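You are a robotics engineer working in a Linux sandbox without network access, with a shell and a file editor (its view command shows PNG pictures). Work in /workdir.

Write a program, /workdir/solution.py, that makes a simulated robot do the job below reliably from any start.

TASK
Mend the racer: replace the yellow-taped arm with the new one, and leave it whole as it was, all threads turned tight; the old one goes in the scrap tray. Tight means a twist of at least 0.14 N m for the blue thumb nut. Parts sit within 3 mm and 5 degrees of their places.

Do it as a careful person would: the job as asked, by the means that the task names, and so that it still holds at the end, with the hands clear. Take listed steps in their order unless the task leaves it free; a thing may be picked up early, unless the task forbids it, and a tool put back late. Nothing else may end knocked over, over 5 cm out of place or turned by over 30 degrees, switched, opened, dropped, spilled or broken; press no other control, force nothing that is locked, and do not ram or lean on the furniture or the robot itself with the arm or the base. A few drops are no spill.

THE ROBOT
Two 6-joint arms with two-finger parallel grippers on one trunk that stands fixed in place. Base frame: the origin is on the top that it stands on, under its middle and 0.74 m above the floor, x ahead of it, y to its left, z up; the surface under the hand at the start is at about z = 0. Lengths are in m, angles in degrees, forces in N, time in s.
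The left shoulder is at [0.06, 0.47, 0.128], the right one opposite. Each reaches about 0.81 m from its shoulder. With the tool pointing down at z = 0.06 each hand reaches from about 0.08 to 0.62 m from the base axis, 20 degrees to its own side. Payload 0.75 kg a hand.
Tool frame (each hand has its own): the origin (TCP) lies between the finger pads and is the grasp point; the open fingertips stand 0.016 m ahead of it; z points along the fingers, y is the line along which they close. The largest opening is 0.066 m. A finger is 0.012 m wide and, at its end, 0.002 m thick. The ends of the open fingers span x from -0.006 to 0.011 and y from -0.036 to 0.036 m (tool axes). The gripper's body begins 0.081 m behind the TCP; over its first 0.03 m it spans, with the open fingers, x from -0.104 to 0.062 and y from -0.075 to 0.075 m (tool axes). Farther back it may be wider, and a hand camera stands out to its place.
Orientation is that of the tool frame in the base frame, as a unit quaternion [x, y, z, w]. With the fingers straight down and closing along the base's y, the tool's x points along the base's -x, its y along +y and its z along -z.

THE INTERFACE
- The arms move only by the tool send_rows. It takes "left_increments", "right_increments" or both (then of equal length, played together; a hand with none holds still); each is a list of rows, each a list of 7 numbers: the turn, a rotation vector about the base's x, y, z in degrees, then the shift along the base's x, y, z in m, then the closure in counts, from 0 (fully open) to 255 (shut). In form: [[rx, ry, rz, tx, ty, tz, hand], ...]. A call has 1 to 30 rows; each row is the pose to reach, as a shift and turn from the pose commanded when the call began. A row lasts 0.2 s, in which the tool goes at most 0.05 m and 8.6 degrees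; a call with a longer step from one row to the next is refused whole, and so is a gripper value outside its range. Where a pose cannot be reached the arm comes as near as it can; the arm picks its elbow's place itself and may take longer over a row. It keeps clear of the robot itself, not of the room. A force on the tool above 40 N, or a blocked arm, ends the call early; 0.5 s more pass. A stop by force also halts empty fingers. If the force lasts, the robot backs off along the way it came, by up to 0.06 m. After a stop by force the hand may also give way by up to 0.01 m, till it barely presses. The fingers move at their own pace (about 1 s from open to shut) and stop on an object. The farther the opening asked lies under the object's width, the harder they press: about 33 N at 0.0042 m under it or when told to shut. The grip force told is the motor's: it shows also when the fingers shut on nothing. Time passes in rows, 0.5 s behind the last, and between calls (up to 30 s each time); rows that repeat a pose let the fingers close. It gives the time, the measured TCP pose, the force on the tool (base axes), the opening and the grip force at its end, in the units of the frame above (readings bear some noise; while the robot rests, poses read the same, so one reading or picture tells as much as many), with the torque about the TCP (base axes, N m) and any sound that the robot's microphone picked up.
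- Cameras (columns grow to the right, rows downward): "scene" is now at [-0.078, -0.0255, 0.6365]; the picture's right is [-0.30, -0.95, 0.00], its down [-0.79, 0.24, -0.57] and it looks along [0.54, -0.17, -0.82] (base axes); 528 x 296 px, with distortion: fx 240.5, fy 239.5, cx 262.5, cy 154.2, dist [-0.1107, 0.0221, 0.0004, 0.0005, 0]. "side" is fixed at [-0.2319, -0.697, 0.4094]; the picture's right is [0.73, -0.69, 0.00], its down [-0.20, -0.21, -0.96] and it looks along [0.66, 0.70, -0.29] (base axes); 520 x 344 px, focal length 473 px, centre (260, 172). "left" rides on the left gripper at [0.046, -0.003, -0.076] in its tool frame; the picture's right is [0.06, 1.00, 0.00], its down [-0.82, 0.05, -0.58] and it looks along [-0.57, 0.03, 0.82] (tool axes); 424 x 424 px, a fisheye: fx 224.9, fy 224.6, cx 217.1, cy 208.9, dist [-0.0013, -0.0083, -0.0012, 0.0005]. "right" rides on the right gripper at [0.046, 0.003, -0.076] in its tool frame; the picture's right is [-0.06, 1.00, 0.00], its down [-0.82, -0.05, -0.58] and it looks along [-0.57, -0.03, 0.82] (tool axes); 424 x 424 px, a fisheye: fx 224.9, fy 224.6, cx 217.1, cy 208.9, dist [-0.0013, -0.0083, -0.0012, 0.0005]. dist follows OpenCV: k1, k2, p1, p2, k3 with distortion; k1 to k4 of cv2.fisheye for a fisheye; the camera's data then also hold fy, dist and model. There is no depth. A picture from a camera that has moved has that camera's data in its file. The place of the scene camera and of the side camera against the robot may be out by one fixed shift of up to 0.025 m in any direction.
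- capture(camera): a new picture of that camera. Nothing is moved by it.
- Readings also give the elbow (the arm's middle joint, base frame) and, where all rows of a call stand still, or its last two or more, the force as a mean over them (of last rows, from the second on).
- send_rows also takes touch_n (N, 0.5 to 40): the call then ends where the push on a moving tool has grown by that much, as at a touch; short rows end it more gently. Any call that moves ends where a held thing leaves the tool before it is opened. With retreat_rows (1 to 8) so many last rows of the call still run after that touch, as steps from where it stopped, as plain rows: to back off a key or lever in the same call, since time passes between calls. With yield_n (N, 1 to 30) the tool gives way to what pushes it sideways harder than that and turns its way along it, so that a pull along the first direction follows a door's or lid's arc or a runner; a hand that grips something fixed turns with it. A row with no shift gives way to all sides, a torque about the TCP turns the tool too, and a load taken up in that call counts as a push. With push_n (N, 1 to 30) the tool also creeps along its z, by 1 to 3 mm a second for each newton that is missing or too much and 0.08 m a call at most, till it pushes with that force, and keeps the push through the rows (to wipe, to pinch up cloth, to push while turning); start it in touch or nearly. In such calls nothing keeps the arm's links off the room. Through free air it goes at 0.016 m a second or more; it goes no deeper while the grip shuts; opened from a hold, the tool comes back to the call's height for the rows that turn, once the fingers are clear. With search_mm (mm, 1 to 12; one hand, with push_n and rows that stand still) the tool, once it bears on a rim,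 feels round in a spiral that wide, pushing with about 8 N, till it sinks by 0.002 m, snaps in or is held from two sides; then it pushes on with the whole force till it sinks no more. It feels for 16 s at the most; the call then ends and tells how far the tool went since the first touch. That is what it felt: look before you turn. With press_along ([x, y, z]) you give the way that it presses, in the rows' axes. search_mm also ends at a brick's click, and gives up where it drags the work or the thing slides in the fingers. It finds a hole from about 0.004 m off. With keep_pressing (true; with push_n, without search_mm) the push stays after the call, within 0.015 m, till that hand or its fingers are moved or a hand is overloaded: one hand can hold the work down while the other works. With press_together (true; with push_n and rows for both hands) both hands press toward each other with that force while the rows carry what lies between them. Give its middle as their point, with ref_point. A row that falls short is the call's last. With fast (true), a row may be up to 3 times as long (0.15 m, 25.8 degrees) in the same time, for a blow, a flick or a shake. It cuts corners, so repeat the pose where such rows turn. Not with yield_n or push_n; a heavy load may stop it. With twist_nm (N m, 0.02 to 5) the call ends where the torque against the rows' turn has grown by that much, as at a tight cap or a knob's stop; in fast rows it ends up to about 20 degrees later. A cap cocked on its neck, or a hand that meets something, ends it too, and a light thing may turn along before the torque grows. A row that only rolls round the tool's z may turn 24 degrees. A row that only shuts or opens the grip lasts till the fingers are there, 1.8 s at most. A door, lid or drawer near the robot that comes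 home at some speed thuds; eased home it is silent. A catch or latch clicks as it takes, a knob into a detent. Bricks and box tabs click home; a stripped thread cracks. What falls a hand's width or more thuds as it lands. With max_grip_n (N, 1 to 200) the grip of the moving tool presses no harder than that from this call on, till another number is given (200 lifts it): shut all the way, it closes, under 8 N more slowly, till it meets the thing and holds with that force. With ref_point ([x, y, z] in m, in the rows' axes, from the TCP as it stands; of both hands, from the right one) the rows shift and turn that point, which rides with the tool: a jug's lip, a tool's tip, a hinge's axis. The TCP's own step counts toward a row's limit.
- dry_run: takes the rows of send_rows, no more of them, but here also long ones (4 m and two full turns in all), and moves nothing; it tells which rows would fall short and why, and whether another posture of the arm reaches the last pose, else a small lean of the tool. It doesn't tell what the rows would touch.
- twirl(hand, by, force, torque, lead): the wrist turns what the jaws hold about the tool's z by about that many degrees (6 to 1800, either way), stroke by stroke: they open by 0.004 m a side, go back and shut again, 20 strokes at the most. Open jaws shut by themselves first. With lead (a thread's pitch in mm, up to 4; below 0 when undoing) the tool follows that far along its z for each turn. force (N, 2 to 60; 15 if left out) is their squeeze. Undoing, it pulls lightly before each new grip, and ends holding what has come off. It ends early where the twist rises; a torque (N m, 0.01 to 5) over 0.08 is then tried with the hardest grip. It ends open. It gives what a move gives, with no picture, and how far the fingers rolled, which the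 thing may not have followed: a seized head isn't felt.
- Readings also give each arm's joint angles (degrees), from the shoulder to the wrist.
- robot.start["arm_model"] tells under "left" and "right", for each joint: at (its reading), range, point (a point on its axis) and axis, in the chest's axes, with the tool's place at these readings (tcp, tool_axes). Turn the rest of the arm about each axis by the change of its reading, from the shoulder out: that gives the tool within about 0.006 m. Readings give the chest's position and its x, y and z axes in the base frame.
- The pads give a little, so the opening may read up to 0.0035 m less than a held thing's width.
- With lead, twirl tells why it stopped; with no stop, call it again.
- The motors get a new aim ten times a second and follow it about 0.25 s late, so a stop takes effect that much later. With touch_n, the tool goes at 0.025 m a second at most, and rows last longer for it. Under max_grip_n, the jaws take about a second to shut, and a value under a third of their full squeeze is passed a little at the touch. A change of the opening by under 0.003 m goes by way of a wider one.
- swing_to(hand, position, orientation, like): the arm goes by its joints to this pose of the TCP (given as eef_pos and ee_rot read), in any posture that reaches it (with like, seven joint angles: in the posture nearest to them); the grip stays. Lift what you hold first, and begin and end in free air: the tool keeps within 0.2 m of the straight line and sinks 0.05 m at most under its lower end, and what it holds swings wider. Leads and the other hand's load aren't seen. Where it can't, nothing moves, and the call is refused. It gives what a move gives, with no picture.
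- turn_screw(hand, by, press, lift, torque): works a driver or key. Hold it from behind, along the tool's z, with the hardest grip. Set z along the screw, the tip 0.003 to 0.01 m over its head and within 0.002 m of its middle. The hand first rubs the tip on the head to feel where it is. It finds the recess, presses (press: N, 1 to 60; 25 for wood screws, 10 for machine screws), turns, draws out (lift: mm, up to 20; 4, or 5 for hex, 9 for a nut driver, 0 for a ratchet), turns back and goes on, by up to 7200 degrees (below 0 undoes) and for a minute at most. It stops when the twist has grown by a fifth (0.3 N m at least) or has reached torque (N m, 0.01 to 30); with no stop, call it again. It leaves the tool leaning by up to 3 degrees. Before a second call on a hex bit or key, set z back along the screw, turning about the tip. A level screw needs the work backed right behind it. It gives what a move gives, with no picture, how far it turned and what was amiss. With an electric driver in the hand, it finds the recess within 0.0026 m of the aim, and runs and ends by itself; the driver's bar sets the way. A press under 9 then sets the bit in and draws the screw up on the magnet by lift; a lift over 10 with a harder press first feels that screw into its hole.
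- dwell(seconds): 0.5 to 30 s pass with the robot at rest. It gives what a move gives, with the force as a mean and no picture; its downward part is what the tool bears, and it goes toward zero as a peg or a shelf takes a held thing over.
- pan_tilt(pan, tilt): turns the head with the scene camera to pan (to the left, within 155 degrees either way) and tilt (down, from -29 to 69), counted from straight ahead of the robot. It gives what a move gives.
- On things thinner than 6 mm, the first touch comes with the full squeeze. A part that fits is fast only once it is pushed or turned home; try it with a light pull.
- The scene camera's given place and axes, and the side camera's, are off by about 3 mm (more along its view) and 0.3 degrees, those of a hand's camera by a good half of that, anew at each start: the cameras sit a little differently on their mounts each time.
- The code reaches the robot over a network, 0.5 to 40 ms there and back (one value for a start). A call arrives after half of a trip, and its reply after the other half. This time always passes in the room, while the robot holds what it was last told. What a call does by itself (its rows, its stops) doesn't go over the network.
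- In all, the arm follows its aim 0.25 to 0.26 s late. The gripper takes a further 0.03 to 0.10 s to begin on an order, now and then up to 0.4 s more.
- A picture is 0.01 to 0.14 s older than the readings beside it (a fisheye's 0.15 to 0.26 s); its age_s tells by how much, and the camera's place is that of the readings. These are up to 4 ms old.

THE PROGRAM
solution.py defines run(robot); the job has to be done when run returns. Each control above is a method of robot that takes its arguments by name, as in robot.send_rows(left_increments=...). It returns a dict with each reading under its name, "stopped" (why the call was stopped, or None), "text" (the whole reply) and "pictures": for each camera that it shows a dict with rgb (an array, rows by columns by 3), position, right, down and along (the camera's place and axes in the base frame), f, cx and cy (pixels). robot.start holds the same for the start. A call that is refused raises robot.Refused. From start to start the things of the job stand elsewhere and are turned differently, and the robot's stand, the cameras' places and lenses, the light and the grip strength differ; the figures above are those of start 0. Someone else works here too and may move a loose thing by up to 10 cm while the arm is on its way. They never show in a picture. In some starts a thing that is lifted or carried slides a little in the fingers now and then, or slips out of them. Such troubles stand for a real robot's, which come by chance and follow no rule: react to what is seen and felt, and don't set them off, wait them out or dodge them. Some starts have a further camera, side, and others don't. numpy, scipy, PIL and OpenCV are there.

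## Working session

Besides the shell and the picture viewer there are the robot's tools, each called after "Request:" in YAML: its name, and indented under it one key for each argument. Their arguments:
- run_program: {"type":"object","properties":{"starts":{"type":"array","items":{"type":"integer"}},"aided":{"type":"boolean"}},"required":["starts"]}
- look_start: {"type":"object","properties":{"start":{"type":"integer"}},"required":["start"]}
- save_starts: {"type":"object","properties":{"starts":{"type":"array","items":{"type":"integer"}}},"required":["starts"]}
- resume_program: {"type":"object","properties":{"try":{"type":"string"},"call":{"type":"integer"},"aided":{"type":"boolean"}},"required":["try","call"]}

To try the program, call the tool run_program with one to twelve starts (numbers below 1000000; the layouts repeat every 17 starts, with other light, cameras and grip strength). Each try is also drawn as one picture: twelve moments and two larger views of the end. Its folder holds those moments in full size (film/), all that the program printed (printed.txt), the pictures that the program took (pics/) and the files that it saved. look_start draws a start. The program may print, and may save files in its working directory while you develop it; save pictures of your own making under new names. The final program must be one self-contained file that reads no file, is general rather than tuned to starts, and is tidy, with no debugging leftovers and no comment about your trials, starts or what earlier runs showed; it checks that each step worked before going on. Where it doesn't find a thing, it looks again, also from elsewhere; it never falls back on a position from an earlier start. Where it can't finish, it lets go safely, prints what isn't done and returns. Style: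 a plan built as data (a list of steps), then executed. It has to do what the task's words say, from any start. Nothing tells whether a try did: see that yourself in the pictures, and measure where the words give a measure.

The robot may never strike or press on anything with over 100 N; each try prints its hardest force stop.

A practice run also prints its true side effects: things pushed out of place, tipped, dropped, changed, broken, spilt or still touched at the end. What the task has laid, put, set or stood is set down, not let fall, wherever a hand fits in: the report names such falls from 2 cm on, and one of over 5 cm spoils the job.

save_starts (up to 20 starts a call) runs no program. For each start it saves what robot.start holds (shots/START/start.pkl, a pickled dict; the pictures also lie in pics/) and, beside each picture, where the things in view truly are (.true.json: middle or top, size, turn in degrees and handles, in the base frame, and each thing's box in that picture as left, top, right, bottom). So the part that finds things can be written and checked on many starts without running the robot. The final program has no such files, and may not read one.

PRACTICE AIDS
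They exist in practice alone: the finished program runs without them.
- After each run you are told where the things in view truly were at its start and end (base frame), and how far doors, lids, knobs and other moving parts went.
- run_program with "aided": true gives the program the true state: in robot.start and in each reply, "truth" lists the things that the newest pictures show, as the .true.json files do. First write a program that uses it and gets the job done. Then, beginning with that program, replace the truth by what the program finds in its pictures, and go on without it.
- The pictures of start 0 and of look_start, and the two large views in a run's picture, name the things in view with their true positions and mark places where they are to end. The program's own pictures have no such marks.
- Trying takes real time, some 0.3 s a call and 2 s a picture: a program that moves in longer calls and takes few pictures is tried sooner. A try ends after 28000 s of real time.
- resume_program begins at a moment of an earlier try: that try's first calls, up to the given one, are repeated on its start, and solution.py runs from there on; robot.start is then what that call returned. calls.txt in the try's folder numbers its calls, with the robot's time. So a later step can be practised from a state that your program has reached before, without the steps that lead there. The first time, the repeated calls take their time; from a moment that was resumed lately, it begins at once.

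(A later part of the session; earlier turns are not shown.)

```bash
cd /workdir && wc -l *.py head.txt && cat geo.py sight.py
```

```text
    28 ba.py
    11 build.py
    93 devh.py
    10 dump.py
    40 dv.py
    98 e1.py
     9 ed.py
    14 exphead.py
     5 fake.py
   166 geo.py
   199 hand.py
   663 job.py
    23 kin0.py
    38 lib0.py
    48 main.py
    49 model0.py
    17 mont.py
    25 moves.py
   151 parts.py
    16 rect.py
   206 sight.py
    15 sol_dev.py
     4 solution.py
    28 sysid.py
    12 t1.py
    14 t10.py
    22 t11.py
     6 t12.py
    23 t2.py
    10 t3.py
    22 t4.py
     4 t5.py
    10 t6.py
    22 t7.py
    18 t8.py
    13 t9.py
    29 tf.py
     9 tp.py
    82 trk0.py
    16 tt.py
     1 head.txt
  2269 total
import copy
import functools

import cv2
import numpy as np
from scipy.optimize import least_squares
from scipy.spatial.transform import Rotation


def turn(axis, degrees):
    T = np.eye(4)
    T[:3, :3] = Rotation.from_euler(axis, degrees, degrees=True).as_matrix()
    return T


def shift(x=0.0, y=0.0, z=0.0):
    T = np.eye(4)
    T[:3, 3] = x, y, z
    return T


def inv(T):
    out = np.eye(4)
    out[:3, :3] = T[:3, :3].T
    out[:3, 3] = -T[:3, :3].T @ T[:3, 3]
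    return out


def carry(T, points):
    return np.asarray(points, float) @ T[:3, :3].T + T[:3, 3]


def step(v):
    """The pose with shift v[:3] and rotation vector v[3:] (degrees)."""
    T = shift(*v[:3])
    T[:3, :3] = Rotation.from_rotvec(v[3:], degrees=True).as_matrix()
    return T


def unstep(T):
    return np.r_[T[:3, 3], Rotation.from_matrix(T[:3, :3]).as_rotvec(degrees=True)]


def unit(v):
    return v / (np.linalg.norm(v, axis=-1, keepdims=True) + 1e-12)


def between(a, b, share):
    return a @ step(share * unstep(inv(a) @ b))


def apart(a, b, size=20.0):
    """How far two poses differ, for a thing of this size."""
    return np.linalg.norm((a - b) * [size, size, size, 1], axis=(-2, -1))


def tilt(pose):
    """The angle between the pose's z and the vertical."""
    return np.degrees(np.arccos(np.clip(pose[..., 2, 2], -1, 1)))


def heading(pose):
    return np.degrees(np.arctan2(pose[1, 0], pose[0, 0]))


class Lens:
    """Maps between pixels and directions in a camera's own frame."""

    def __init__(self, pic):
        self.f = np.array([pic["f"], pic.get("fy", pic["f"])], float)
        self.c = np.array([pic["cx"], pic["cy"]], float)
        self.size = np.array(pic["rgb"].shape[1::-1])
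        self.fisheye = pic.get("model") == "fisheye"
        k = np.r_[pic.get("dist", []), np.zeros(5)]
        self.angle = a = np.linspace(0, 1.5 if self.fisheye else 1.1, 2000)
        if self.fisheye:
            self.radius = a * (1 + k[0] * a**2 + k[1] * a**4 + k[2] * a**6 + k[3] * a**8)
        else:
            r = np.tan(a)
            self.radius = np.maximum.accumulate(r * (1 + k[0] * r**2 + k[1] * r**4 + k[4] * r**6))

    def pixels(self, p):
        rho = np.hypot(p[..., 0], p[..., 1]) + 1e-12
        r = np.interp(np.arctan2(rho, p[..., 2]), self.angle, self.radius, right=9.0)
        return p[..., :2] * (r / rho)[..., None] * self.f + self.c

    def rays(self, uv):
        d = (np.asarray(uv, float) - self.c) / self.f
        r = np.hypot(d[..., 0], d[..., 1]) + 1e-12
        a = np.interp(r, self.radius, self.angle)
        return np.concatenate([d * (np.sin(a) / r)[..., None], np.cos(a)[..., None]], -1)

    def sees(self, uv, margin=3):
        ok = np.all((uv > margin) & (uv < self.size - 1 - margin), -1)
        if self.fisheye:
            ok &= np.linalg.norm(uv - self.c, axis=-1) < 238 - margin
        return ok


def disc(radius, n=24):
    a = (np.arange(n) + 0.5) * 2 * np.pi / n
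    return radius / np.cos(np.pi / n / 1.3) * np.c_[np.cos(a), np.sin(a)]


def rect(x0, x1, width, corner=0.0):
    """Outline from x0 to x1, centred in y, with rounded corners."""
    a = np.radians(np.linspace(0, 90, 5) if corner else [0.0])
    w = width / 2 - corner
    centres = [(x1 - corner, w), (x0 + corner, w), (x0 + corner, -w), (x1 - corner, -w)]
    return np.vstack([c + corner * np.c_[np.cos(a + k * np.pi / 2), np.sin(a + k * np.pi / 2)]
                      for k, c in enumerate(np.array(centres))])


class Solid:
    """A convex body through outlines stacked along z; rings are (z, outline)."""

    def __init__(self, stuff, rings, at=np.eye(4), traced=True):
        self.stuff, self.traced = stuff, traced
        v = carry(at, np.array([np.c_[o, np.full(len(o), z)] for z, o in rings]))
        m, n = v.shape[:2]
        nxt = np.roll(v, -1, 1)
        side = unit(np.cross(nxt[1:] - v[:-1], v[1:] - nxt[:-1]))
        up = np.tile(at[:3, 2], (1, n, 1))
        bands = np.concatenate([-up, side, up])
        self.normals = np.vstack([side.reshape(-1, 3), -at[:3, 2], at[:3, 2]])
        self.offsets = (v.reshape(-1, 3) @ self.normals.T).max(0)
        self.corners = v.reshape(-1, 3)
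        self.centre = (self.corners.max(0) + self.corners.min(0)) / 2
        self.radius = np.linalg.norm(self.corners - self.centre, axis=1).max()
        rims = np.stack([v, nxt, bands[:-1], bands[1:]], 2).reshape(-1, 4, 3)
        seams = np.stack([v[:-1], v[1:], side, np.roll(side, 1, 1)], 2).reshape(-1, 4, 3)
        self.edges = np.vstack([rims, seams])

    def moved(self, T):
        other = copy.copy(self)
        other.normals, other.centre, other.corners = self.normals @ T[:3, :3].T, carry(T, self.centre), carry(T, self.corners)
        other.offsets = self.offsets + other.normals @ T[:3, 3]
        other.edges = self.edges @ T[:3, :3].T + np.outer([1, 1, 0, 0], T[:3, 3])
        return other

    def distance(self, points, limit):
        """The least distance of the points from the body, limit at the most."""
        near = points[np.linalg.norm(points - self.centre, axis=1) < self.radius + limit]
        return (near @ self.normals.T - self.offsets).max(1).min(initial=limit)

    def frame(self, spacing=3.0):
        """Points along the body's edges."""
        return np.vstack([np.linspace(a, b, int(np.linalg.norm(b - a) / spacing) + 1, endpoint=False)
                          for a, b in self.edges[:, :2]])

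    def hit(self, eye, rays):
        """Distance along each ray to the body, inf where it misses."""
        out = np.full(len(rays), np.inf)
        c = self.centre - eye
        near = np.flatnonzero(c @ c - np.maximum(rays @ c, 0) ** 2 < self.radius**2)
        if len(near):
            slope = rays[near] @ self.normals.T
            t = (self.offsets - self.normals @ eye) / np.where(slope == 0, 1e-12, slope)
            enter = np.where(slope < 0, t, 0).max(1)
            leave = np.where(slope >= 0, t, np.inf).min(1)
            out[near] = np.where((enter < leave) & (enter > 0), enter, np.inf)
        return out


def prism(stuff, outline, z0, z1, at=np.eye(4), traced=True):
    return Solid(stuff, [(z0, outline), (z1, outline)], at, traced)
from geo import *

PAINT = {
    "ground": (115, 160, 120), "dark": (50, 48, 47), "orange": (215, 110, 45), "teal": (25, 130, 130),
    "copper": (175, 100, 55), "steel": (170, 165, 160), "yellow": (200, 165, 55), "silver": (200, 198, 195),
    "blue": (45, 85, 175), "rib": (100, 100, 105), "red": (190, 50, 45), 
    "wood": (190, 160, 110), "mixed": (0, 0, 0),
}
TINT = {
    "ground": (90, 155, 0.14, 0.5, 66, 999), "dark": (0, 360, 0, 0.5, 0, 100), "orange": (11, 34, 0.52, 1, 50, 999),
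    "teal": (156, 200, 0.3, 1, 30, 999), "copper": (10, 45, 0.2, 1, 50, 999), "yellow": (38, 60, 0.55, 1, 70, 999),
    "silver": (0, 360, 0, 0.18, 70, 999), "blue": (203, 245, 0.45, 1, 30, 999), "rib": (0, 360, 0, 0.25, 0, 170),
    "red": (-15, 12, 0.5, 1, 50, 999), "wood": (28, 65, 0.2, 0.58, 70, 999),
}
STUFF = {name: k for k, name in enumerate(PAINT)}
RGB = np.array(list(PAINT.values()), np.float32)
WIDE = ((16, 7), (10, 4), (6, 2), (4, 1), (3, 0.7))
NEAR = WIDE[1:]
BLOOM = 0.5


def cast(scene, eye, rays):
    """For each ray: the distance to the first solid, its running number and its stuff."""
    depth, who, stuff = np.full(len(rays), np.inf), np.full(len(rays), -1), np.zeros(len(rays), int)
    k = 0
    for solids, pose in scene:
        start, local = carry(inv(pose), eye), rays @ pose[:3, :3]
        for solid in solids:
            t = solid.hit(start, local)
            first = t < depth
            depth[first], who[first], stuff[first] = t[first], k, STUFF[solid.stuff]
            k += 1
    return depth, who, stuff


def seen_from_above(solids, pose, count=150):
    """Evenly spread points of the solids' upper side, and their stuff."""
    corners = carry(pose, np.vstack([s.corners for s in solids]))
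    grid = np.mgrid[0:1:61j, 0:1:61j, 0:1].reshape(3, -1).T * np.ptp(corners, axis=0) + corners.min(0)
    eye = corners.mean(0) + [0, 0, 3000]
    rays = unit(grid - eye)
    depth, _, stuff = cast([(solids, pose)], eye, rays)
    chosen = np.random.default_rng(0).permutation(np.flatnonzero(np.isfinite(depth) & (stuff != STUFF["mixed"])))[:count]
    return eye + rays[chosen] * depth[chosen, None], stuff[chosen]


class Fit:
    """A part's pose as found in a picture, with the share and the number of outline points that agree."""

    def __init__(self, pose, share=0.0, count=0.0):
        self.pose, self.share, self.count = pose, share, count


class View:
    """A picture and the pose of the camera that took it. A scene is a list of (solids, pose)."""

    def __init__(self, pic, eye):
        self.lens, self.eye = Lens(pic), eye
        rgb = pic["rgb"].astype(np.float32)
        r, g, b = cv2.blur(rgb, (5, 5))[::3, ::3].reshape(-1, 3).T
        board = (g > 1.06 * r) & (g > 1.04 * b) & (g < 2.2 * r) & (g > 45) & (g < 250)
        if board.sum() > 150:
            board &= g >= np.percentile(g[board], 40)
            rgb *= RGB[0] / np.median([r[board], g[board], b[board]], 1).astype(np.float32)
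        self.rgb = rgb

    def tints(self):
        """For each stuff, a map of the pixels that have its colour."""
        h, s, v = cv2.split(cv2.cvtColor(np.maximum(cv2.GaussianBlur(self.rgb, (0, 0), 0.7), 1), cv2.COLOR_RGB2HSV))
        maps = np.zeros((len(PAINT), *h.shape), bool)
        for name, (h0, h1, s0, s1, v0, v1) in TINT.items():
            maps[STUFF[name]] = ((h - h0) % 360 <= h1 - h0) & (s >= s0) & (s <= s1) & (v >= v0) & (v <= v1)
        maps[STUFF["dark"]] &= ~maps[STUFF["ground"]]
        return maps

    def pixels(self, points):
        return self.lens.pixels(carry(inv(self.eye), points))

    def rays(self, uv):
        return self.lens.rays(uv) @ self.eye[:3, :3].T

    def on_level(self, uv, z):
        """Where the rays of these pixels meet the level z."""
        rays = self.rays(uv)
        return self.eye[:3, 3] + rays * ((z - self.eye[2, 3]) / np.minimum(rays[..., 2:], -1e-3))

    def cast(self, scene, uv):
        return cast(scene, self.eye[:3, 3], self.rays(uv))

    def expected(self, scene):
        """The stuff that the scene puts at each pixel."""
        height, width = self.rgb.shape[:2]
        v, u = np.mgrid[1.5:height:4, 1.5:width:4]
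        stuff = self.cast(scene, np.c_[u.ravel(), v.ravel()])[2].reshape(u.shape).astype(np.uint8)
        return cv2.resize(stuff, (width, height), interpolation=cv2.INTER_NEAREST)

    def guesses(self, solids, key, rests, others, allowed, count=4):
        """The resting poses in which the solids' colours agree best with the picture, with their scores."""
        tints, known = self.tints(), self.expected(others)
        bare = tints[STUFF["ground"]] | tints[STUFF["wood"]]
        taken = np.array([cv2.dilate(np.uint8(known == k), np.ones((5, 5))) > 0 for k in range(len(PAINT))])
        size = int(85 * self.lens.f[0] / self.eye[2, 3])
        filled = cv2.morphologyEx(np.uint8(~bare & ~tints[STUFF["red"]]), cv2.MORPH_CLOSE, np.ones((5, 5)))
        large = cv2.morphologyEx(filled, cv2.MORPH_OPEN, cv2.getStructuringElement(cv2.MORPH_ELLIPSE, (size, size)))
        blind = taken[STUFF["mixed"]] | (large > 0)
        merit = np.where(tints, ~taken, np.where(bare, -1, 0.5 * (known == 0)))
        merit = np.array([cv2.blur(np.float32(m * ~blind), (3, 3)) for m in merit])
        seeds = cv2.blur(np.float32(tints[STUFF[key]] & ~taken[STUFF[key]] & ~blind), (13, 13)) > 0.02
        seeds = np.argwhere(seeds)[:, ::-1]
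        found = []
        for rest in rests:
            points, stuff = seen_from_above(solids, rest)
            anchor = points[stuff == STUFF[key]].mean(0)
            places = np.unique(np.round(self.on_level(seeds, anchor[2]) / 4) * [4, 4, 0], axis=0)
            places = places[allowed(places)]
            places = places[::len(places) // 1500 + 1]
            for yaw in range(0, 360 * bool(len(places)), 10):
                spin = turn("z", yaw) @ shift(-anchor[0], -anchor[1])
                uv = self.pixels(places[:, None] + carry(spin, points))
                u, v = np.moveaxis(np.clip(np.round(uv).astype(int), 0, self.lens.size - 1), -1, 0)
                scores = (merit[stuff, v, u] * self.lens.sees(uv)).mean(1)
                found += [(scores[k], shift(*places[k]) @ spin @ rest) for k in np.argsort(-scores)[:3]]
        corners, best = np.vstack([s.corners[::6] for s in solids]), []
        for score, pose in sorted(found, key=lambda f: -f[0]):
            if score > 0.15 and len(best) < count and all(
                    np.linalg.norm(carry(pose, corners) - carry(other, corners), axis=1).mean() > 12 for _, other in best):
                best.append((score, pose))
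        return best

    def outline(self, solids, pose, others, spacing=3.0):
        """Visible points of the solids' outlines: place on the part, pixel, normal, stuff inside and outside."""
        edges = np.vstack([s.edges for s in solids])
        owner = np.concatenate([np.full(len(s.edges), k if s.traced else -9) for k, s in enumerate(solids)])
        sight = edges[:, 0] - carry(inv(pose), self.eye[:3, 3])
        rim = np.flatnonzero(((sight * edges[:, 2]).sum(1) * (sight * edges[:, 3]).sum(1) < 0) & (owner >= 0))
        ends = self.pixels(carry(pose, edges[rim, :2]))
        length = np.minimum(np.linalg.norm(ends[:, 0] - ends[:, 1], axis=1), 300) / spacing
        run = np.r_[0, np.cumsum(length)]
        marks = np.arange(0.5, run[-1])
        j = np.searchsorted(run, marks) - 1
        e, part = rim[j], (marks - run[j]) / length[j]
        way = edges[e, 1] - edges[e, 0]
        points = edges[e, 0] + part[:, None] * way
        uv = self.pixels(carry(pose, points))
        along = unit(self.pixels(carry(pose, points + 0.05 * unit(way))) - uv)
        normal = along[:, ::-1] * [1, -1]
        outward = self.pixels(carry(pose, points + 0.05 * unit(edges[e, 2] + edges[e, 3]))) - uv
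        normal *= np.sign((normal * outward).sum(1))[:, None]
        probes = [(-1.2, 0), (-1, 1.2), (-1, -1.2), (1.2, 0), (1.2, 1.2), (1.2, -1.2), (2.5, 0)]
        depth, who, stuff = (a.reshape(len(probes), -1) for a in self.cast(
            [(solids, pose)] + others, np.vstack([uv + a * normal + b * along for a, b in probes])))
        ok = self.lens.sees(uv, 5) & (who[0] == owner[e]) & (depth[3] > depth[0] - 3)
        ok &= (stuff[:3] == stuff[0]).all(0) & (stuff[3:] == stuff[3]).all(0) & (stuff[3] != STUFF["mixed"])
        ok &= np.linalg.norm(RGB[stuff[0]] - RGB[stuff[3]], axis=1) > 45
        self.dev = e[ok], part[ok]  # DEV
        return points[ok], uv[ok], normal[ok], stuff[0][ok], stuff[3][ok]

    def edges_near(self, uv, normal, inner, outer, reach):
        """Offsets and weights of the fitting colour steps along each normal."""
        s = np.arange(-reach - 2.5, reach + 2.6, 0.5)
        profile = 0
        for side in (-0.8, 0, 0.8):
            q = (uv[:, None] + s[:, None] * normal[:, None] + side * normal[:, None, ::-1] * [-1, 1]).astype(np.float32)
            profile = profile + cv2.remap(self.rgb, q[..., 0], q[..., 1], cv2.INTER_CUBIC, None, cv2.BORDER_REPLICATE) / 3
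        jump, inside, outside, s = profile[:, 2:-6] - profile[:, 6:-2], profile[:, :-8], profile[:, 8:], s[4:-4]
        size = np.linalg.norm(jump, axis=2) + 1e-6
        paint, ground = RGB[inner][:, None], RGB[outer][:, None]
        shade = np.clip((inside * paint).sum(2, keepdims=True) / (paint**2).sum(2, keepdims=True), 0.4, 1)
        wanted = shade * paint - np.where((outer == 0)[:, None, None], outside, np.maximum(shade, 0.7) * ground)
        agree = np.maximum((jump * unit(wanted)).sum(2) / size, 0)
        hues = np.linalg.norm(unit(paint) - unit(ground), axis=2)
        unlike = np.where(hues > 0.3, np.minimum(np.linalg.norm(unit(paint) - unit(outside), axis=2) / (0.4 * hues + 1e-6), 1), 1)
        strength = np.minimum(size / (0.3 * np.linalg.norm(paint - ground, axis=2)), 1) * (agree * unlike) ** 2
        left, mid, right = size[:, :-2], size[:, 1:-1], size[:, 2:]
        peak = (mid >= left) & (mid > right) & (mid > 10)
        a, b = inside.mean(2)[:, 1:-1] + 1, outside.mean(2)[:, 1:-1] + 1
        offset = s[1:-1] + peak * 0.25 * (left - right) / np.where(peak, left - 2 * mid + right, 1)
        return offset - BLOOM * (a - b) / (abs(a) + abs(b)), peak * strength[:, 1:-1]

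    def fit(self, solids, pose, others, spread, axes=np.eye(3), stages=NEAR, prior=None):
        """Moves the solids till their outlines lie on the picture's edges.

        spread says how far the pose may be from the prior: three shifts and three turns along the given axes.
        """
        frame = shift(*carry(pose, np.mean([s.centre for s in solids], 0)))
        frame[:3, :3] = axes
        held = inv(frame) @ (pose if prior is None else prior)
        x, firm = unstep(inv(frame) @ pose @ inv(held)), 1 / np.square(spread)
        for reach, sigma in stages:
            points, uv, normal, inner, outer = self.outline(solids, pose, others)
            if len(points) < 8:
                return Fit(pose)
            offset, weight = self.edges_near(uv, normal, inner, outer, reach)
            for _ in range(4):
                now, *moved = [((self.pixels(carry(frame @ step(x + d) @ held, points)) - uv) * normal).sum(1)
                               for d in np.r_[np.zeros((1, 6)), 0.01 * np.eye(6)]]
                slope = (np.array(moved) - now).T / 0.01
                votes = weight * np.exp(-0.5 * ((offset - now[:, None]) / sigma) ** 2)
                best = np.arange(len(votes)), votes.argmax(1)
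                w = votes[best] / (2 * sigma**2)
                x += np.linalg.solve(slope.T @ (slope * w[:, None]) + np.diag(firm),
                                     slope.T @ (w * (offset[best] - now)) - firm * x)
            pose = frame @ step(x) @ held
        good = np.minimum(votes[best] / 0.4, 1)
        self.last = dict(uv=uv + now[:, None] * normal, sc=votes[best], res=offset[best] - now, X=points, n=normal, a=inner, b=outer, e=self.dev[0], fr=self.dev[1], H=slope.T @ (slope * w[:, None]) + np.diag(firm))  # DEV
        return Fit(pose, good.mean(), good.sum())
```

```bash
cd /workdir && cat parts.py hand.py
```

```text
from geo import *

DOWN = np.diag([-1.0, 1.0, -1.0, 1.0])
TIP = 16.9
BOARD = 9.0
STUD = 44.0
MOTOR = 103.0
SLOTS = (45, 135, -135, -45)


def arm_solids(taped=False, at=np.eye(4)):
    motor = at @ shift(MOTOR)
    beam = np.array([(16, -8.3), (48, -8.2), (92, -6.35), (92, 6.35), (48, 8.2), (16, 8.3)])
    solids = [prism("dark", beam, 28.5, 34, at), prism("dark", disc(14.9), 28.5, 34, motor),
              prism("dark", disc(12), 34, 38.7, motor), prism("teal", disc(13.7), 38.7, 54, motor),
              prism("mixed", disc(2.5, 8), 54, 65, motor, False),
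              Solid("orange", [(9, rect(99, 107.4, 20.4)), (28.5, rect(97.3, 108, 12))], at),
              prism("yellow", rect(28, 31.9, 9.7), 34, 34.1, at)]
    solids += [prism("copper", rect(5.5, 11.4, 4.5), 54, 54.1, motor @ turn("z", 60 * k)) for k in range(6)]
    if taped:
        solids += [prism("yellow", rect(51.4, 63.5, 16.3), 28.1, 35.6, at),
                   prism("mixed", rect(64.5, 82, 17), 34, 36, at, False)]
    return solids


def canopy_solids():
    rings = [(37, rect(-61.8, 61.8, 44.4, 9.3))]
    for a in np.radians([0, 30, 60, 90]):
        d = 6.15 * (1 - np.cos(a))
        rings.append((64.05 - 6.15 * (1 - np.sin(a)), rect(d - 61, 61 - d, 42 - 2 * d, 9.3 - d)))
    return [Solid("orange", rings)] + [prism("dark", rect(x - 1.55, x + 1.55, 24.1), 64.05, 64.15)
                                       for x in (-28, -20, -12, 12, 20, 28)]


def plate_solids():
    return ([prism("silver", rect(-57.9, 57.9, 43.8, 6), 34.5, 36.6), prism("dark", rect(-14.85, 14.85, 29.8), 36.6, 48.6)]
            + [prism("rib", rect(x - 0.85, x + 0.85, 23.8), 48.6, 48.9) for x in range(-10, 11, 4)])


def nut_solids():
    return [prism("blue", disc(11.1), 41.9, 50), prism("blue", disc(6, 12), 36.6, 41.9)]


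def body_solids():
    return [prism("dark", rect(-84, 84, 44.2, 8.2), 25.1, 28.5), prism("dark", rect(-33, 33, 66.1, 5), 25.1, 28.5),
            prism("dark", rect(-50, 50, 36), 9, 25.1, traced=False),
            prism("orange", rect(-82.6, -65.6, 23.2), 28.5, 48.2),
            prism("dark", disc(6.4, 12), -91.9, -82.6, shift(z=40.8) @ turn("y", 90)),
            prism("orange", rect(66.5, 81.5, 19.2), 28.5, 38.2),
            prism("dark", disc(4.4, 12), 0, 25, shift(78.7, 0, 35.6) @ turn("y", 58)),
            *[prism("mixed", disc(2.5, 8), 28.5, 58, shift(x), False) for x in (-STUD, STUD)]]


def finger_solids(gap, stuff="dark"):
    """Both fingers in the tool frame. As "mixed" they are a little larger, to mask what they hide."""
    more = 0.8 * (stuff == "mixed")
    solids = []
    for side in (1, -1):
        def section(x0, x1, thickness):
            y0, y1 = sorted([side * (gap / 2 - more), side * (gap / 2 + thickness + more)])
            return np.array([(x1 + more, y1), (x0 - more, y1), (x0 - more, y0), (x1 + more, y0)])
        solids += [Solid(stuff, [(-28, section(-9.65, 18.25, 16.2)), (TIP, section(-2, 8.05, 1.8))]),
                   Solid("mixed", [(-70, section(-30, 26, 70)), (-38, section(-14, 22, 70))], traced=False),
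                   Solid("mixed", [(-40, section(-14, 22, 32)), (-26, section(-11, 20, 21))], traced=False)]
    return solids


def resting(solids, roll=0.0, pitch=0.0):
    """The pose in which solids, turned so, lie on the board."""
    pose = turn("y", pitch) @ turn("x", roll)
    return shift(z=BOARD - min(carry(pose, s.corners)[:, 2].min() for s in solids)) @ pose


def tray_solids():
    def wall(out, length, yaw):
        return Solid("red", [(9, rect(out - 6, out - 3, length - 8)), (37, rect(out - 3, out, length - 6))], turn("z", yaw))

    return [prism("red", rect(-80, 80, 70), 9, 13), wall(85, 80, 0), wall(40, 170, 90), wall(85, 80, 180), wall(40, 170, 270)]


def surroundings():
    """What the hands keep away from: the robot's mast and feet, and the leaflet at the back of the bench."""
    return [prism("mixed", disc(55), 0, 700), *[prism("mixed", disc(85), 0, 160, shift(60, y)) for y in (-470, 470)],
            Solid("mixed", [(0, rect(505, 800, 1600)), (280, rect(600, 800, 1600))])]


@functools.cache
def gripper_points(gap):
    """Points on the edges of the fingers, the gripper's body and its camera, in the tool frame."""
    fingers = finger_solids(gap)
    bulk = [*fingers[2::3], prism("dark", rect(-20, 24, 150), -81, -55), prism("dark", rect(-104, 62, 150), -111, -81),
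            prism("dark", rect(25, 72, 44), -100, -68)]
    return np.vstack([s.frame(3) for s in fingers[::3]] + [s.frame(12) for s in bulk])


class Grips:
    """The tool poses, in a part's frame, in which the fingers close on a centre; the less their cost, the better."""

    def __init__(self, centre, width, depth, headings, cost, play, inset=3.0):
        ways = [(h, lean) for h in headings for lean in range(-180, 180, 10)]
        self.centre, self.width, self.play = centre, width, play
        self.costs = np.array([cost(*way) for way in ways])
        self.poses = np.array([shift(*centre) @ turn("z", h) @ turn("y", lean) @ DOWN @ shift(-inset, 0, depth - TIP)
                               for h, lean in ways])


class Part:
    """A thing on the bench. Its pose is kept against its base: a hand, the racer's body, or None for the bench."""

    def __init__(self, name, solids, colour, lies=((0, 0),), grips=None, seat=None, holes=None, entry=0.0, leeway=0.7):
        self.name, self.solids, self.colour, self.grips = name, solids, colour, grips
        self.seat, self.holes, self.entry, self.leeway = seat, holes, entry, leeway
        self.rests = [resting(solids, *lie) for lie in lies]
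        self.points = np.vstack([s.frame(8) for s in solids])
        self.centre = (self.points.min(0) + self.points.max(0)) / 2
        self.base, self.local, self.sure = None, None, False

    @property
    def pose(self):
        return self.local if self.base is None else self.base.pose @ self.local

    @property
    def place(self):
        return carry(self.pose, self.centre)

    def put(self, pose, base):
        self.base, self.local = base, pose if base is None else inv(base.pose) @ pose


def make_parts():
    def upright(_, lean):
        return (lean / 4) ** 2

    def root_in_view(heading, lean):
        return ((abs(heading) - 25) / 20) ** 2 + ((lean - 20) / 15) ** 2

    arm_lies = ((0, -13), (0, 0), (93, -8), (-93, -8))
    roots = [(23, 0, 28.5), (37, 0, 28.5)]
    bell = Grips((MOTOR, 0, 46.5), 27.4, 6.5, range(-175, 180, 10), root_in_view, [1, 0.5, 1, 1.5, 2, 2])
    head = Grips((0, 0, 46), 22.2, 5.5, range(0, 360, 30), upright, [2, 0.5, 0.5, 0.3, 0.3, 0.3], inset=0.7)
    parts = [Part("body", body_solids(), "orange"), Part("tray", tray_solids(), "red"),
             Part("canopy", canopy_solids(), "orange", ((0, 0), (90, 0), (-90, 0), (180, 0)),
                  Grips((0, 0, 50), 43.5, 6.5, (0, 180), upright, [2, 0.5, 1, 1, 2, 1]), np.eye(4), [(-STUD, 0, 37), (STUD, 0, 37)], 14, 1.0),
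             Part("plate", plate_solids(), "silver", ((0, 0), (180, 0)),
                  Grips((0, 0, 42.6), 29.8, 3.6, (0, 180), upright, [2, 0.5, 1, 1, 2, 1]), np.eye(4), [(-STUD, 0, 34.5), (STUD, 0, 34.5)], 24),
             Part("old arm", arm_solids(taped=True), "teal", arm_lies, bell, None, roots, 5, 0.4),
             Part("new arm", arm_solids(), "teal", arm_lies, bell, None, roots, 5, 0.4)]
    parts += [Part(name, nut_solids(), "blue", ((0, 0), (47, 0), (90, 0), (180, 0)), head, shift(x), [(0, 0, 36.6)], 22)
              for name, x in (("front nut", -STUD), ("rear nut", STUD))]
    parts += [Part(f"arm {k}", arm_solids(), "teal", arm_lies, bell, None, roots, 5, 0.4) for k in (1, 2, 3)]
    return {part.name: part for part in parts}
from sight import *
from parts import *
from devh import trace  # DEV

FULL_GAP = 66.0
SLACK = np.array([0.27, 0.62, 0.44, 0.12, 0.12, 0.3])
SAG = np.array([0.0, -0.9, -0.55, 0.0, 0.0, 0.0])
CAMERA = {"right": step([46, 3, -76, -26.9, -28.5, 90.3]), "left": step([46, -2.4, -76, -28.04, -26.45, 83.6])}


def pose_of(position, axes):
    T = shift(*(1000 * np.asarray(position, float)))
    T[:3, :3] = Rotation.from_matrix(np.transpose(axes)).as_matrix()
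    return T


def error(goal, pose):
    """Shift and turn, along the base's axes, that lead from pose to goal."""
    return np.r_[goal[:3, 3] - pose[:3, 3], Rotation.from_matrix(goal[:3, :3] @ pose[:3, :3].T).as_rotvec(degrees=True)]


class Hand:
    """One arm with its gripper and camera. Poses are true ones: the readings with the joints' offsets added."""

    def __init__(self, robot, side):
        self.robot, self.side = robot, side
        model, self.used = robot.start["arm_model"][side], [0, 1, 3, 4, 5, 6]
        chest = np.array(robot.start["chest position"])
        self.at, self.limits = np.array(model["at"])[self.used], np.array(model["range"])[self.used]
        self.points = 1000 * (np.array(model["point"])[self.used] + chest)
        self.axes = unit(np.array(model["axis"])[self.used])
        self.home = pose_of(np.add(model["tcp"], chest), model["tool_axes"])
        self.offsets, self.sag, self.slack, self.mount = np.zeros(6), SAG.copy(), SLACK.copy(), CAMERA[side]
        self.sense = np.sign(self.axes[5] @ self.home[:3, 2])
        self.stand, self.closure, self.calibrated, self.sounds = np.eye(4), 0.0, False, []
        self.resting = shift(230, 0.85 * self.points[0, 1], 250) @ DOWN
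        self.note(robot.start)
        self.aim = self.read
        self.find_mount(robot.start["pictures"].get(side) or self.picture())

    def find_mount(self, picture):
        """Places the camera on the gripper by where it sees the fingers."""
        fit = View(picture, self.mount).fit(finger_solids(self.gap), np.eye(4), [], [1, 1, 1, 0.15, 0.15, 0.15], stages=WIDE)
        if fit.share > 0.5:
            self.mount = inv(fit.pose) @ self.mount

    def forward(self, q):
        """The tool's pose at these joint angles, and its change per degree of each joint."""
        T, axes, points = np.eye(4), [], []
        turns = Rotation.from_rotvec(self.axes * (q - self.at)[:, None], degrees=True).as_matrix()
        for R, point, axis in zip(turns, self.points, self.axes):
            axes.append(T[:3, :3] @ axis)
            points.append(carry(T, point))
            joint = shift(*(point - R @ point))
            joint[:3, :3] = R
            T = T @ joint
        T = T @ self.home
        return T, np.vstack([np.radians(np.cross(axes, T[:3, 3] - np.array(points))).T, np.transpose(axes)])

    def inverse(self, goal, q):
        q = np.array(q, float)
        for _ in range(40):
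            pose, jacobian = self.forward(q)
            change = np.linalg.solve(jacobian.T @ jacobian + 1e-3 * np.eye(6), jacobian.T @ error(goal, pose))
            q += change * min(1, 20 / (abs(change).max() + 1e-9))
            if abs(change).max() < 1e-3:
                break
        return q

    def posture(self, goal):
        """The joint readings that bring the tool to the goal, elbow up; None if it is out of reach."""
        goal = inv(self.stand) @ goal
        way = goal[:2, 3] - self.points[0, :2]
        q = np.array([np.degrees(np.arctan2(way[1], way[0])) * np.sign(self.axes[0, 2]), 15, 90, 0, 75, 0])
        q[5] = unstep(inv(self.forward(q)[0]) @ goal)[5] * self.sense
        q = self.inverse(goal, q)
        reached = abs(error(goal, self.forward(q)[0])).max() < 0.1
        q = (q - self.offsets + 180) % 360 - 180
        margin = np.array([5, 5, 18, 5, 5, 8])
        return q if reached and np.all((q > self.limits[:, 0] + margin) & (q < self.limits[:, 1] - margin)) else None

    def needed(self, goal):
        q = self.posture(goal)
        if q is None:
            raise Trouble("a pose is out of reach")
        return q

    def effort(self, goals):
        """For many poses at once: the share of its full length that the arm needs, and the last joint's roll."""
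        shoulder, elbow, wrist = self.points[[1, 2, 4]]
        goals = inv(self.stand) @ goals
        way = (goals @ np.r_[carry(inv(self.home), wrist), 1])[..., :3] - shoulder
        stretch = np.linalg.norm(way, axis=-1) / np.linalg.norm([elbow - shoulder, wrist - elbow], axis=1).sum()
        bend = np.sqrt(np.maximum(1 - stretch**2, 0))[..., None]
        forearm = stretch[..., None] * unit(way) + bend * unit(np.cross(way, np.cross(way, (0, 0, 1))))
        along = [(forearm * goals[..., :3, k]).sum(-1) for k in (0, 1)]
        return stretch, np.degrees(np.arctan2(along[1], -along[0]))

    def sweep(self, end):
        """Poses that the tool passes when its joints go evenly to these readings."""
        return [self.forward(q + self.offsets)[0] for q in np.linspace(self.q, end, 13)]

    def note(self, reply):
        self.reply = reply
        self.sounds += [reply["heard"]] if reply.get("heard") else []
        self.read = pose_of(reply[self.side + "_eef_pos"], Rotation.from_quat(reply[self.side + "_ee_rot"]).as_matrix().T)
        self.q = self.inverse(self.read, np.array(reply[self.side + "_joint angles"])[self.used])
        self.gap, self.twist = 1000 * reply[self.side + "_finger_gap"], reply[self.side + "_moment"][2]

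    @property
    def pose(self):
        return self.stand @ self.forward(self.q + self.offsets)[0]

    @property
    def wrist(self):
        """How far the last joint has rolled the tool about its z."""
        return self.sense * self.q[5]

    def swing(self, goal):
        """Goes by the joints through free air; afterwards the commanded pose is known exactly."""
        q = self.needed(goal)
        self.aim = self.forward(q + self.sag)[0]
        self.note(self.robot.swing_to(
            hand=self.side, position=(self.aim[:3, 3] / 1000).tolist(), like=np.insert(q, 2, 0).tolist(),
            orientation=Rotation.from_matrix(self.aim[:3, :3]).as_quat().tolist()))

    def send(self, aims, **options):
        """Commands these poses, one a row. Tells whether all rows were played."""
        rows = [error(aim, self.aim) for aim in aims]
        rows = [[*map(float, r[3:]), *map(float, r[:3] / 1000), self.closure] for r in rows]
        self.note(self.robot.send_rows(**{self.side + "_increments": rows}, **options))
        if "out of reach" in self.reply["text"]:
            self.aim = self.forward(self.q + self.sag)[0]
            raise Trouble("the arm fell short")
        if not self.reply["stopped"]:
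            self.aim = aims[-1]
        elif "is now the measured one" in self.reply["text"]:
            self.aim = self.read
        else:
            line = [between(a, b, f) for a, b in zip([self.aim] + aims, aims) for f in np.arange(0, 1.01, 0.1)]
            self.aim = min(line, key=lambda aim: np.linalg.norm(error(aim, self.read)))
        return not self.reply["stopped"]

    def move(self, goal, pace=25.0, learn=True, **options):
        """Goes straight to the goal, pace mm a row, leading each joint by its friction."""
        end = self.needed(goal)
        here, goal, q0, span = inv(self.stand) @ self.pose, inv(self.stand) @ goal, self.q, end - self.q
        sweep = self.sweep(end)
        swept = (len(sweep) - 1) * max(np.linalg.norm(error(a, b)[3:]) for a, b in zip(sweep, sweep[1:]))
        n = int(max(np.linalg.norm(goal[:3, 3] - here[:3, 3]) / pace, swept / 6.5)) + 1
        path, far = [q0], abs(span[:5]).max() > 9
        for f in (np.r_[1:n, n - 0.4, n - 0.12, n] if far else np.arange(1, n + 1)) / n:
            pose = self.forward(q0 + f * span + self.offsets)[0]
            pose[:3, 3] = here[:3, 3] + f * (goal[:3, 3] - here[:3, 3])
            path.append(self.inverse(pose, q0 + f * span + self.offsets) - self.offsets)
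        ways = np.clip(np.diff(path, axis=0) / 0.08, -1, 1)
        aims = [self.forward(q + self.sag + self.slack * way)[0] for q, way in zip(path[1:], ways)]
        aims += [aims[-1]] * 2 + [self.forward(end + self.sag)[0]]
        for k in range(0, len(aims), 30):
            if not self.send(aims[k:k + 30], **options):
                return False
        if far:
            self.sag = (self.sag + SAG) / 2
        elif learn:
            miss = np.clip(end - self.q, -0.6, 0.6)
            self.sag += 0.45 * miss
            self.slack = np.clip(self.slack + 0.08 * miss * ways[-1] * (end[2] > 55), 0.3 * SLACK, 2 * SLACK)
        return True

    def nudge(self, change):
        """Turns some joints a little. The others keep their aim, so that friction holds them exactly where they are."""
        end, way = self.q + change, np.clip(change / 0.05, -1, 1)
        aim = np.where(change == 0, self.inverse(self.aim, self.q), end + self.sag)
        rows = [aim + self.slack * way - change * left for left in np.linspace(1, 0, int(abs(change).max() / 0.5) + 2)[1:]]
        done = self.send([self.forward(q)[0] for q in rows + rows[-1:] * 2 + [aim]])
        self.sag[3:] += 0.3 * np.clip(end - self.q, -0.4, 0.4)[3:] * abs(way[3:])
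        return done

    def roll(self, degrees, pace=23.0, **options):
        """Turns the last joint alone, and lets it come to rest."""
        n = int(abs(degrees) / pace) + 1
        return self.send([self.aim @ turn("z", degrees * min(k / n, 1)) for k in range(1, n + 3)], **options)

    def set_gap(self, gap, **options):
        self.closure = float(np.clip(255 * (1 - gap / FULL_GAP), 0, 255))
        self.send([self.aim], **options)

    def fingers(self):
        return finger_solids(self.gap, "mixed"), self.pose

    def picture(self):
        return self.robot.capture(camera=self.side)["pictures"][self.side]

    def look(self):
        return View(self.picture(), self.pose @ self.mount)


class Trouble(Exception):
    """A step did not work."""
```

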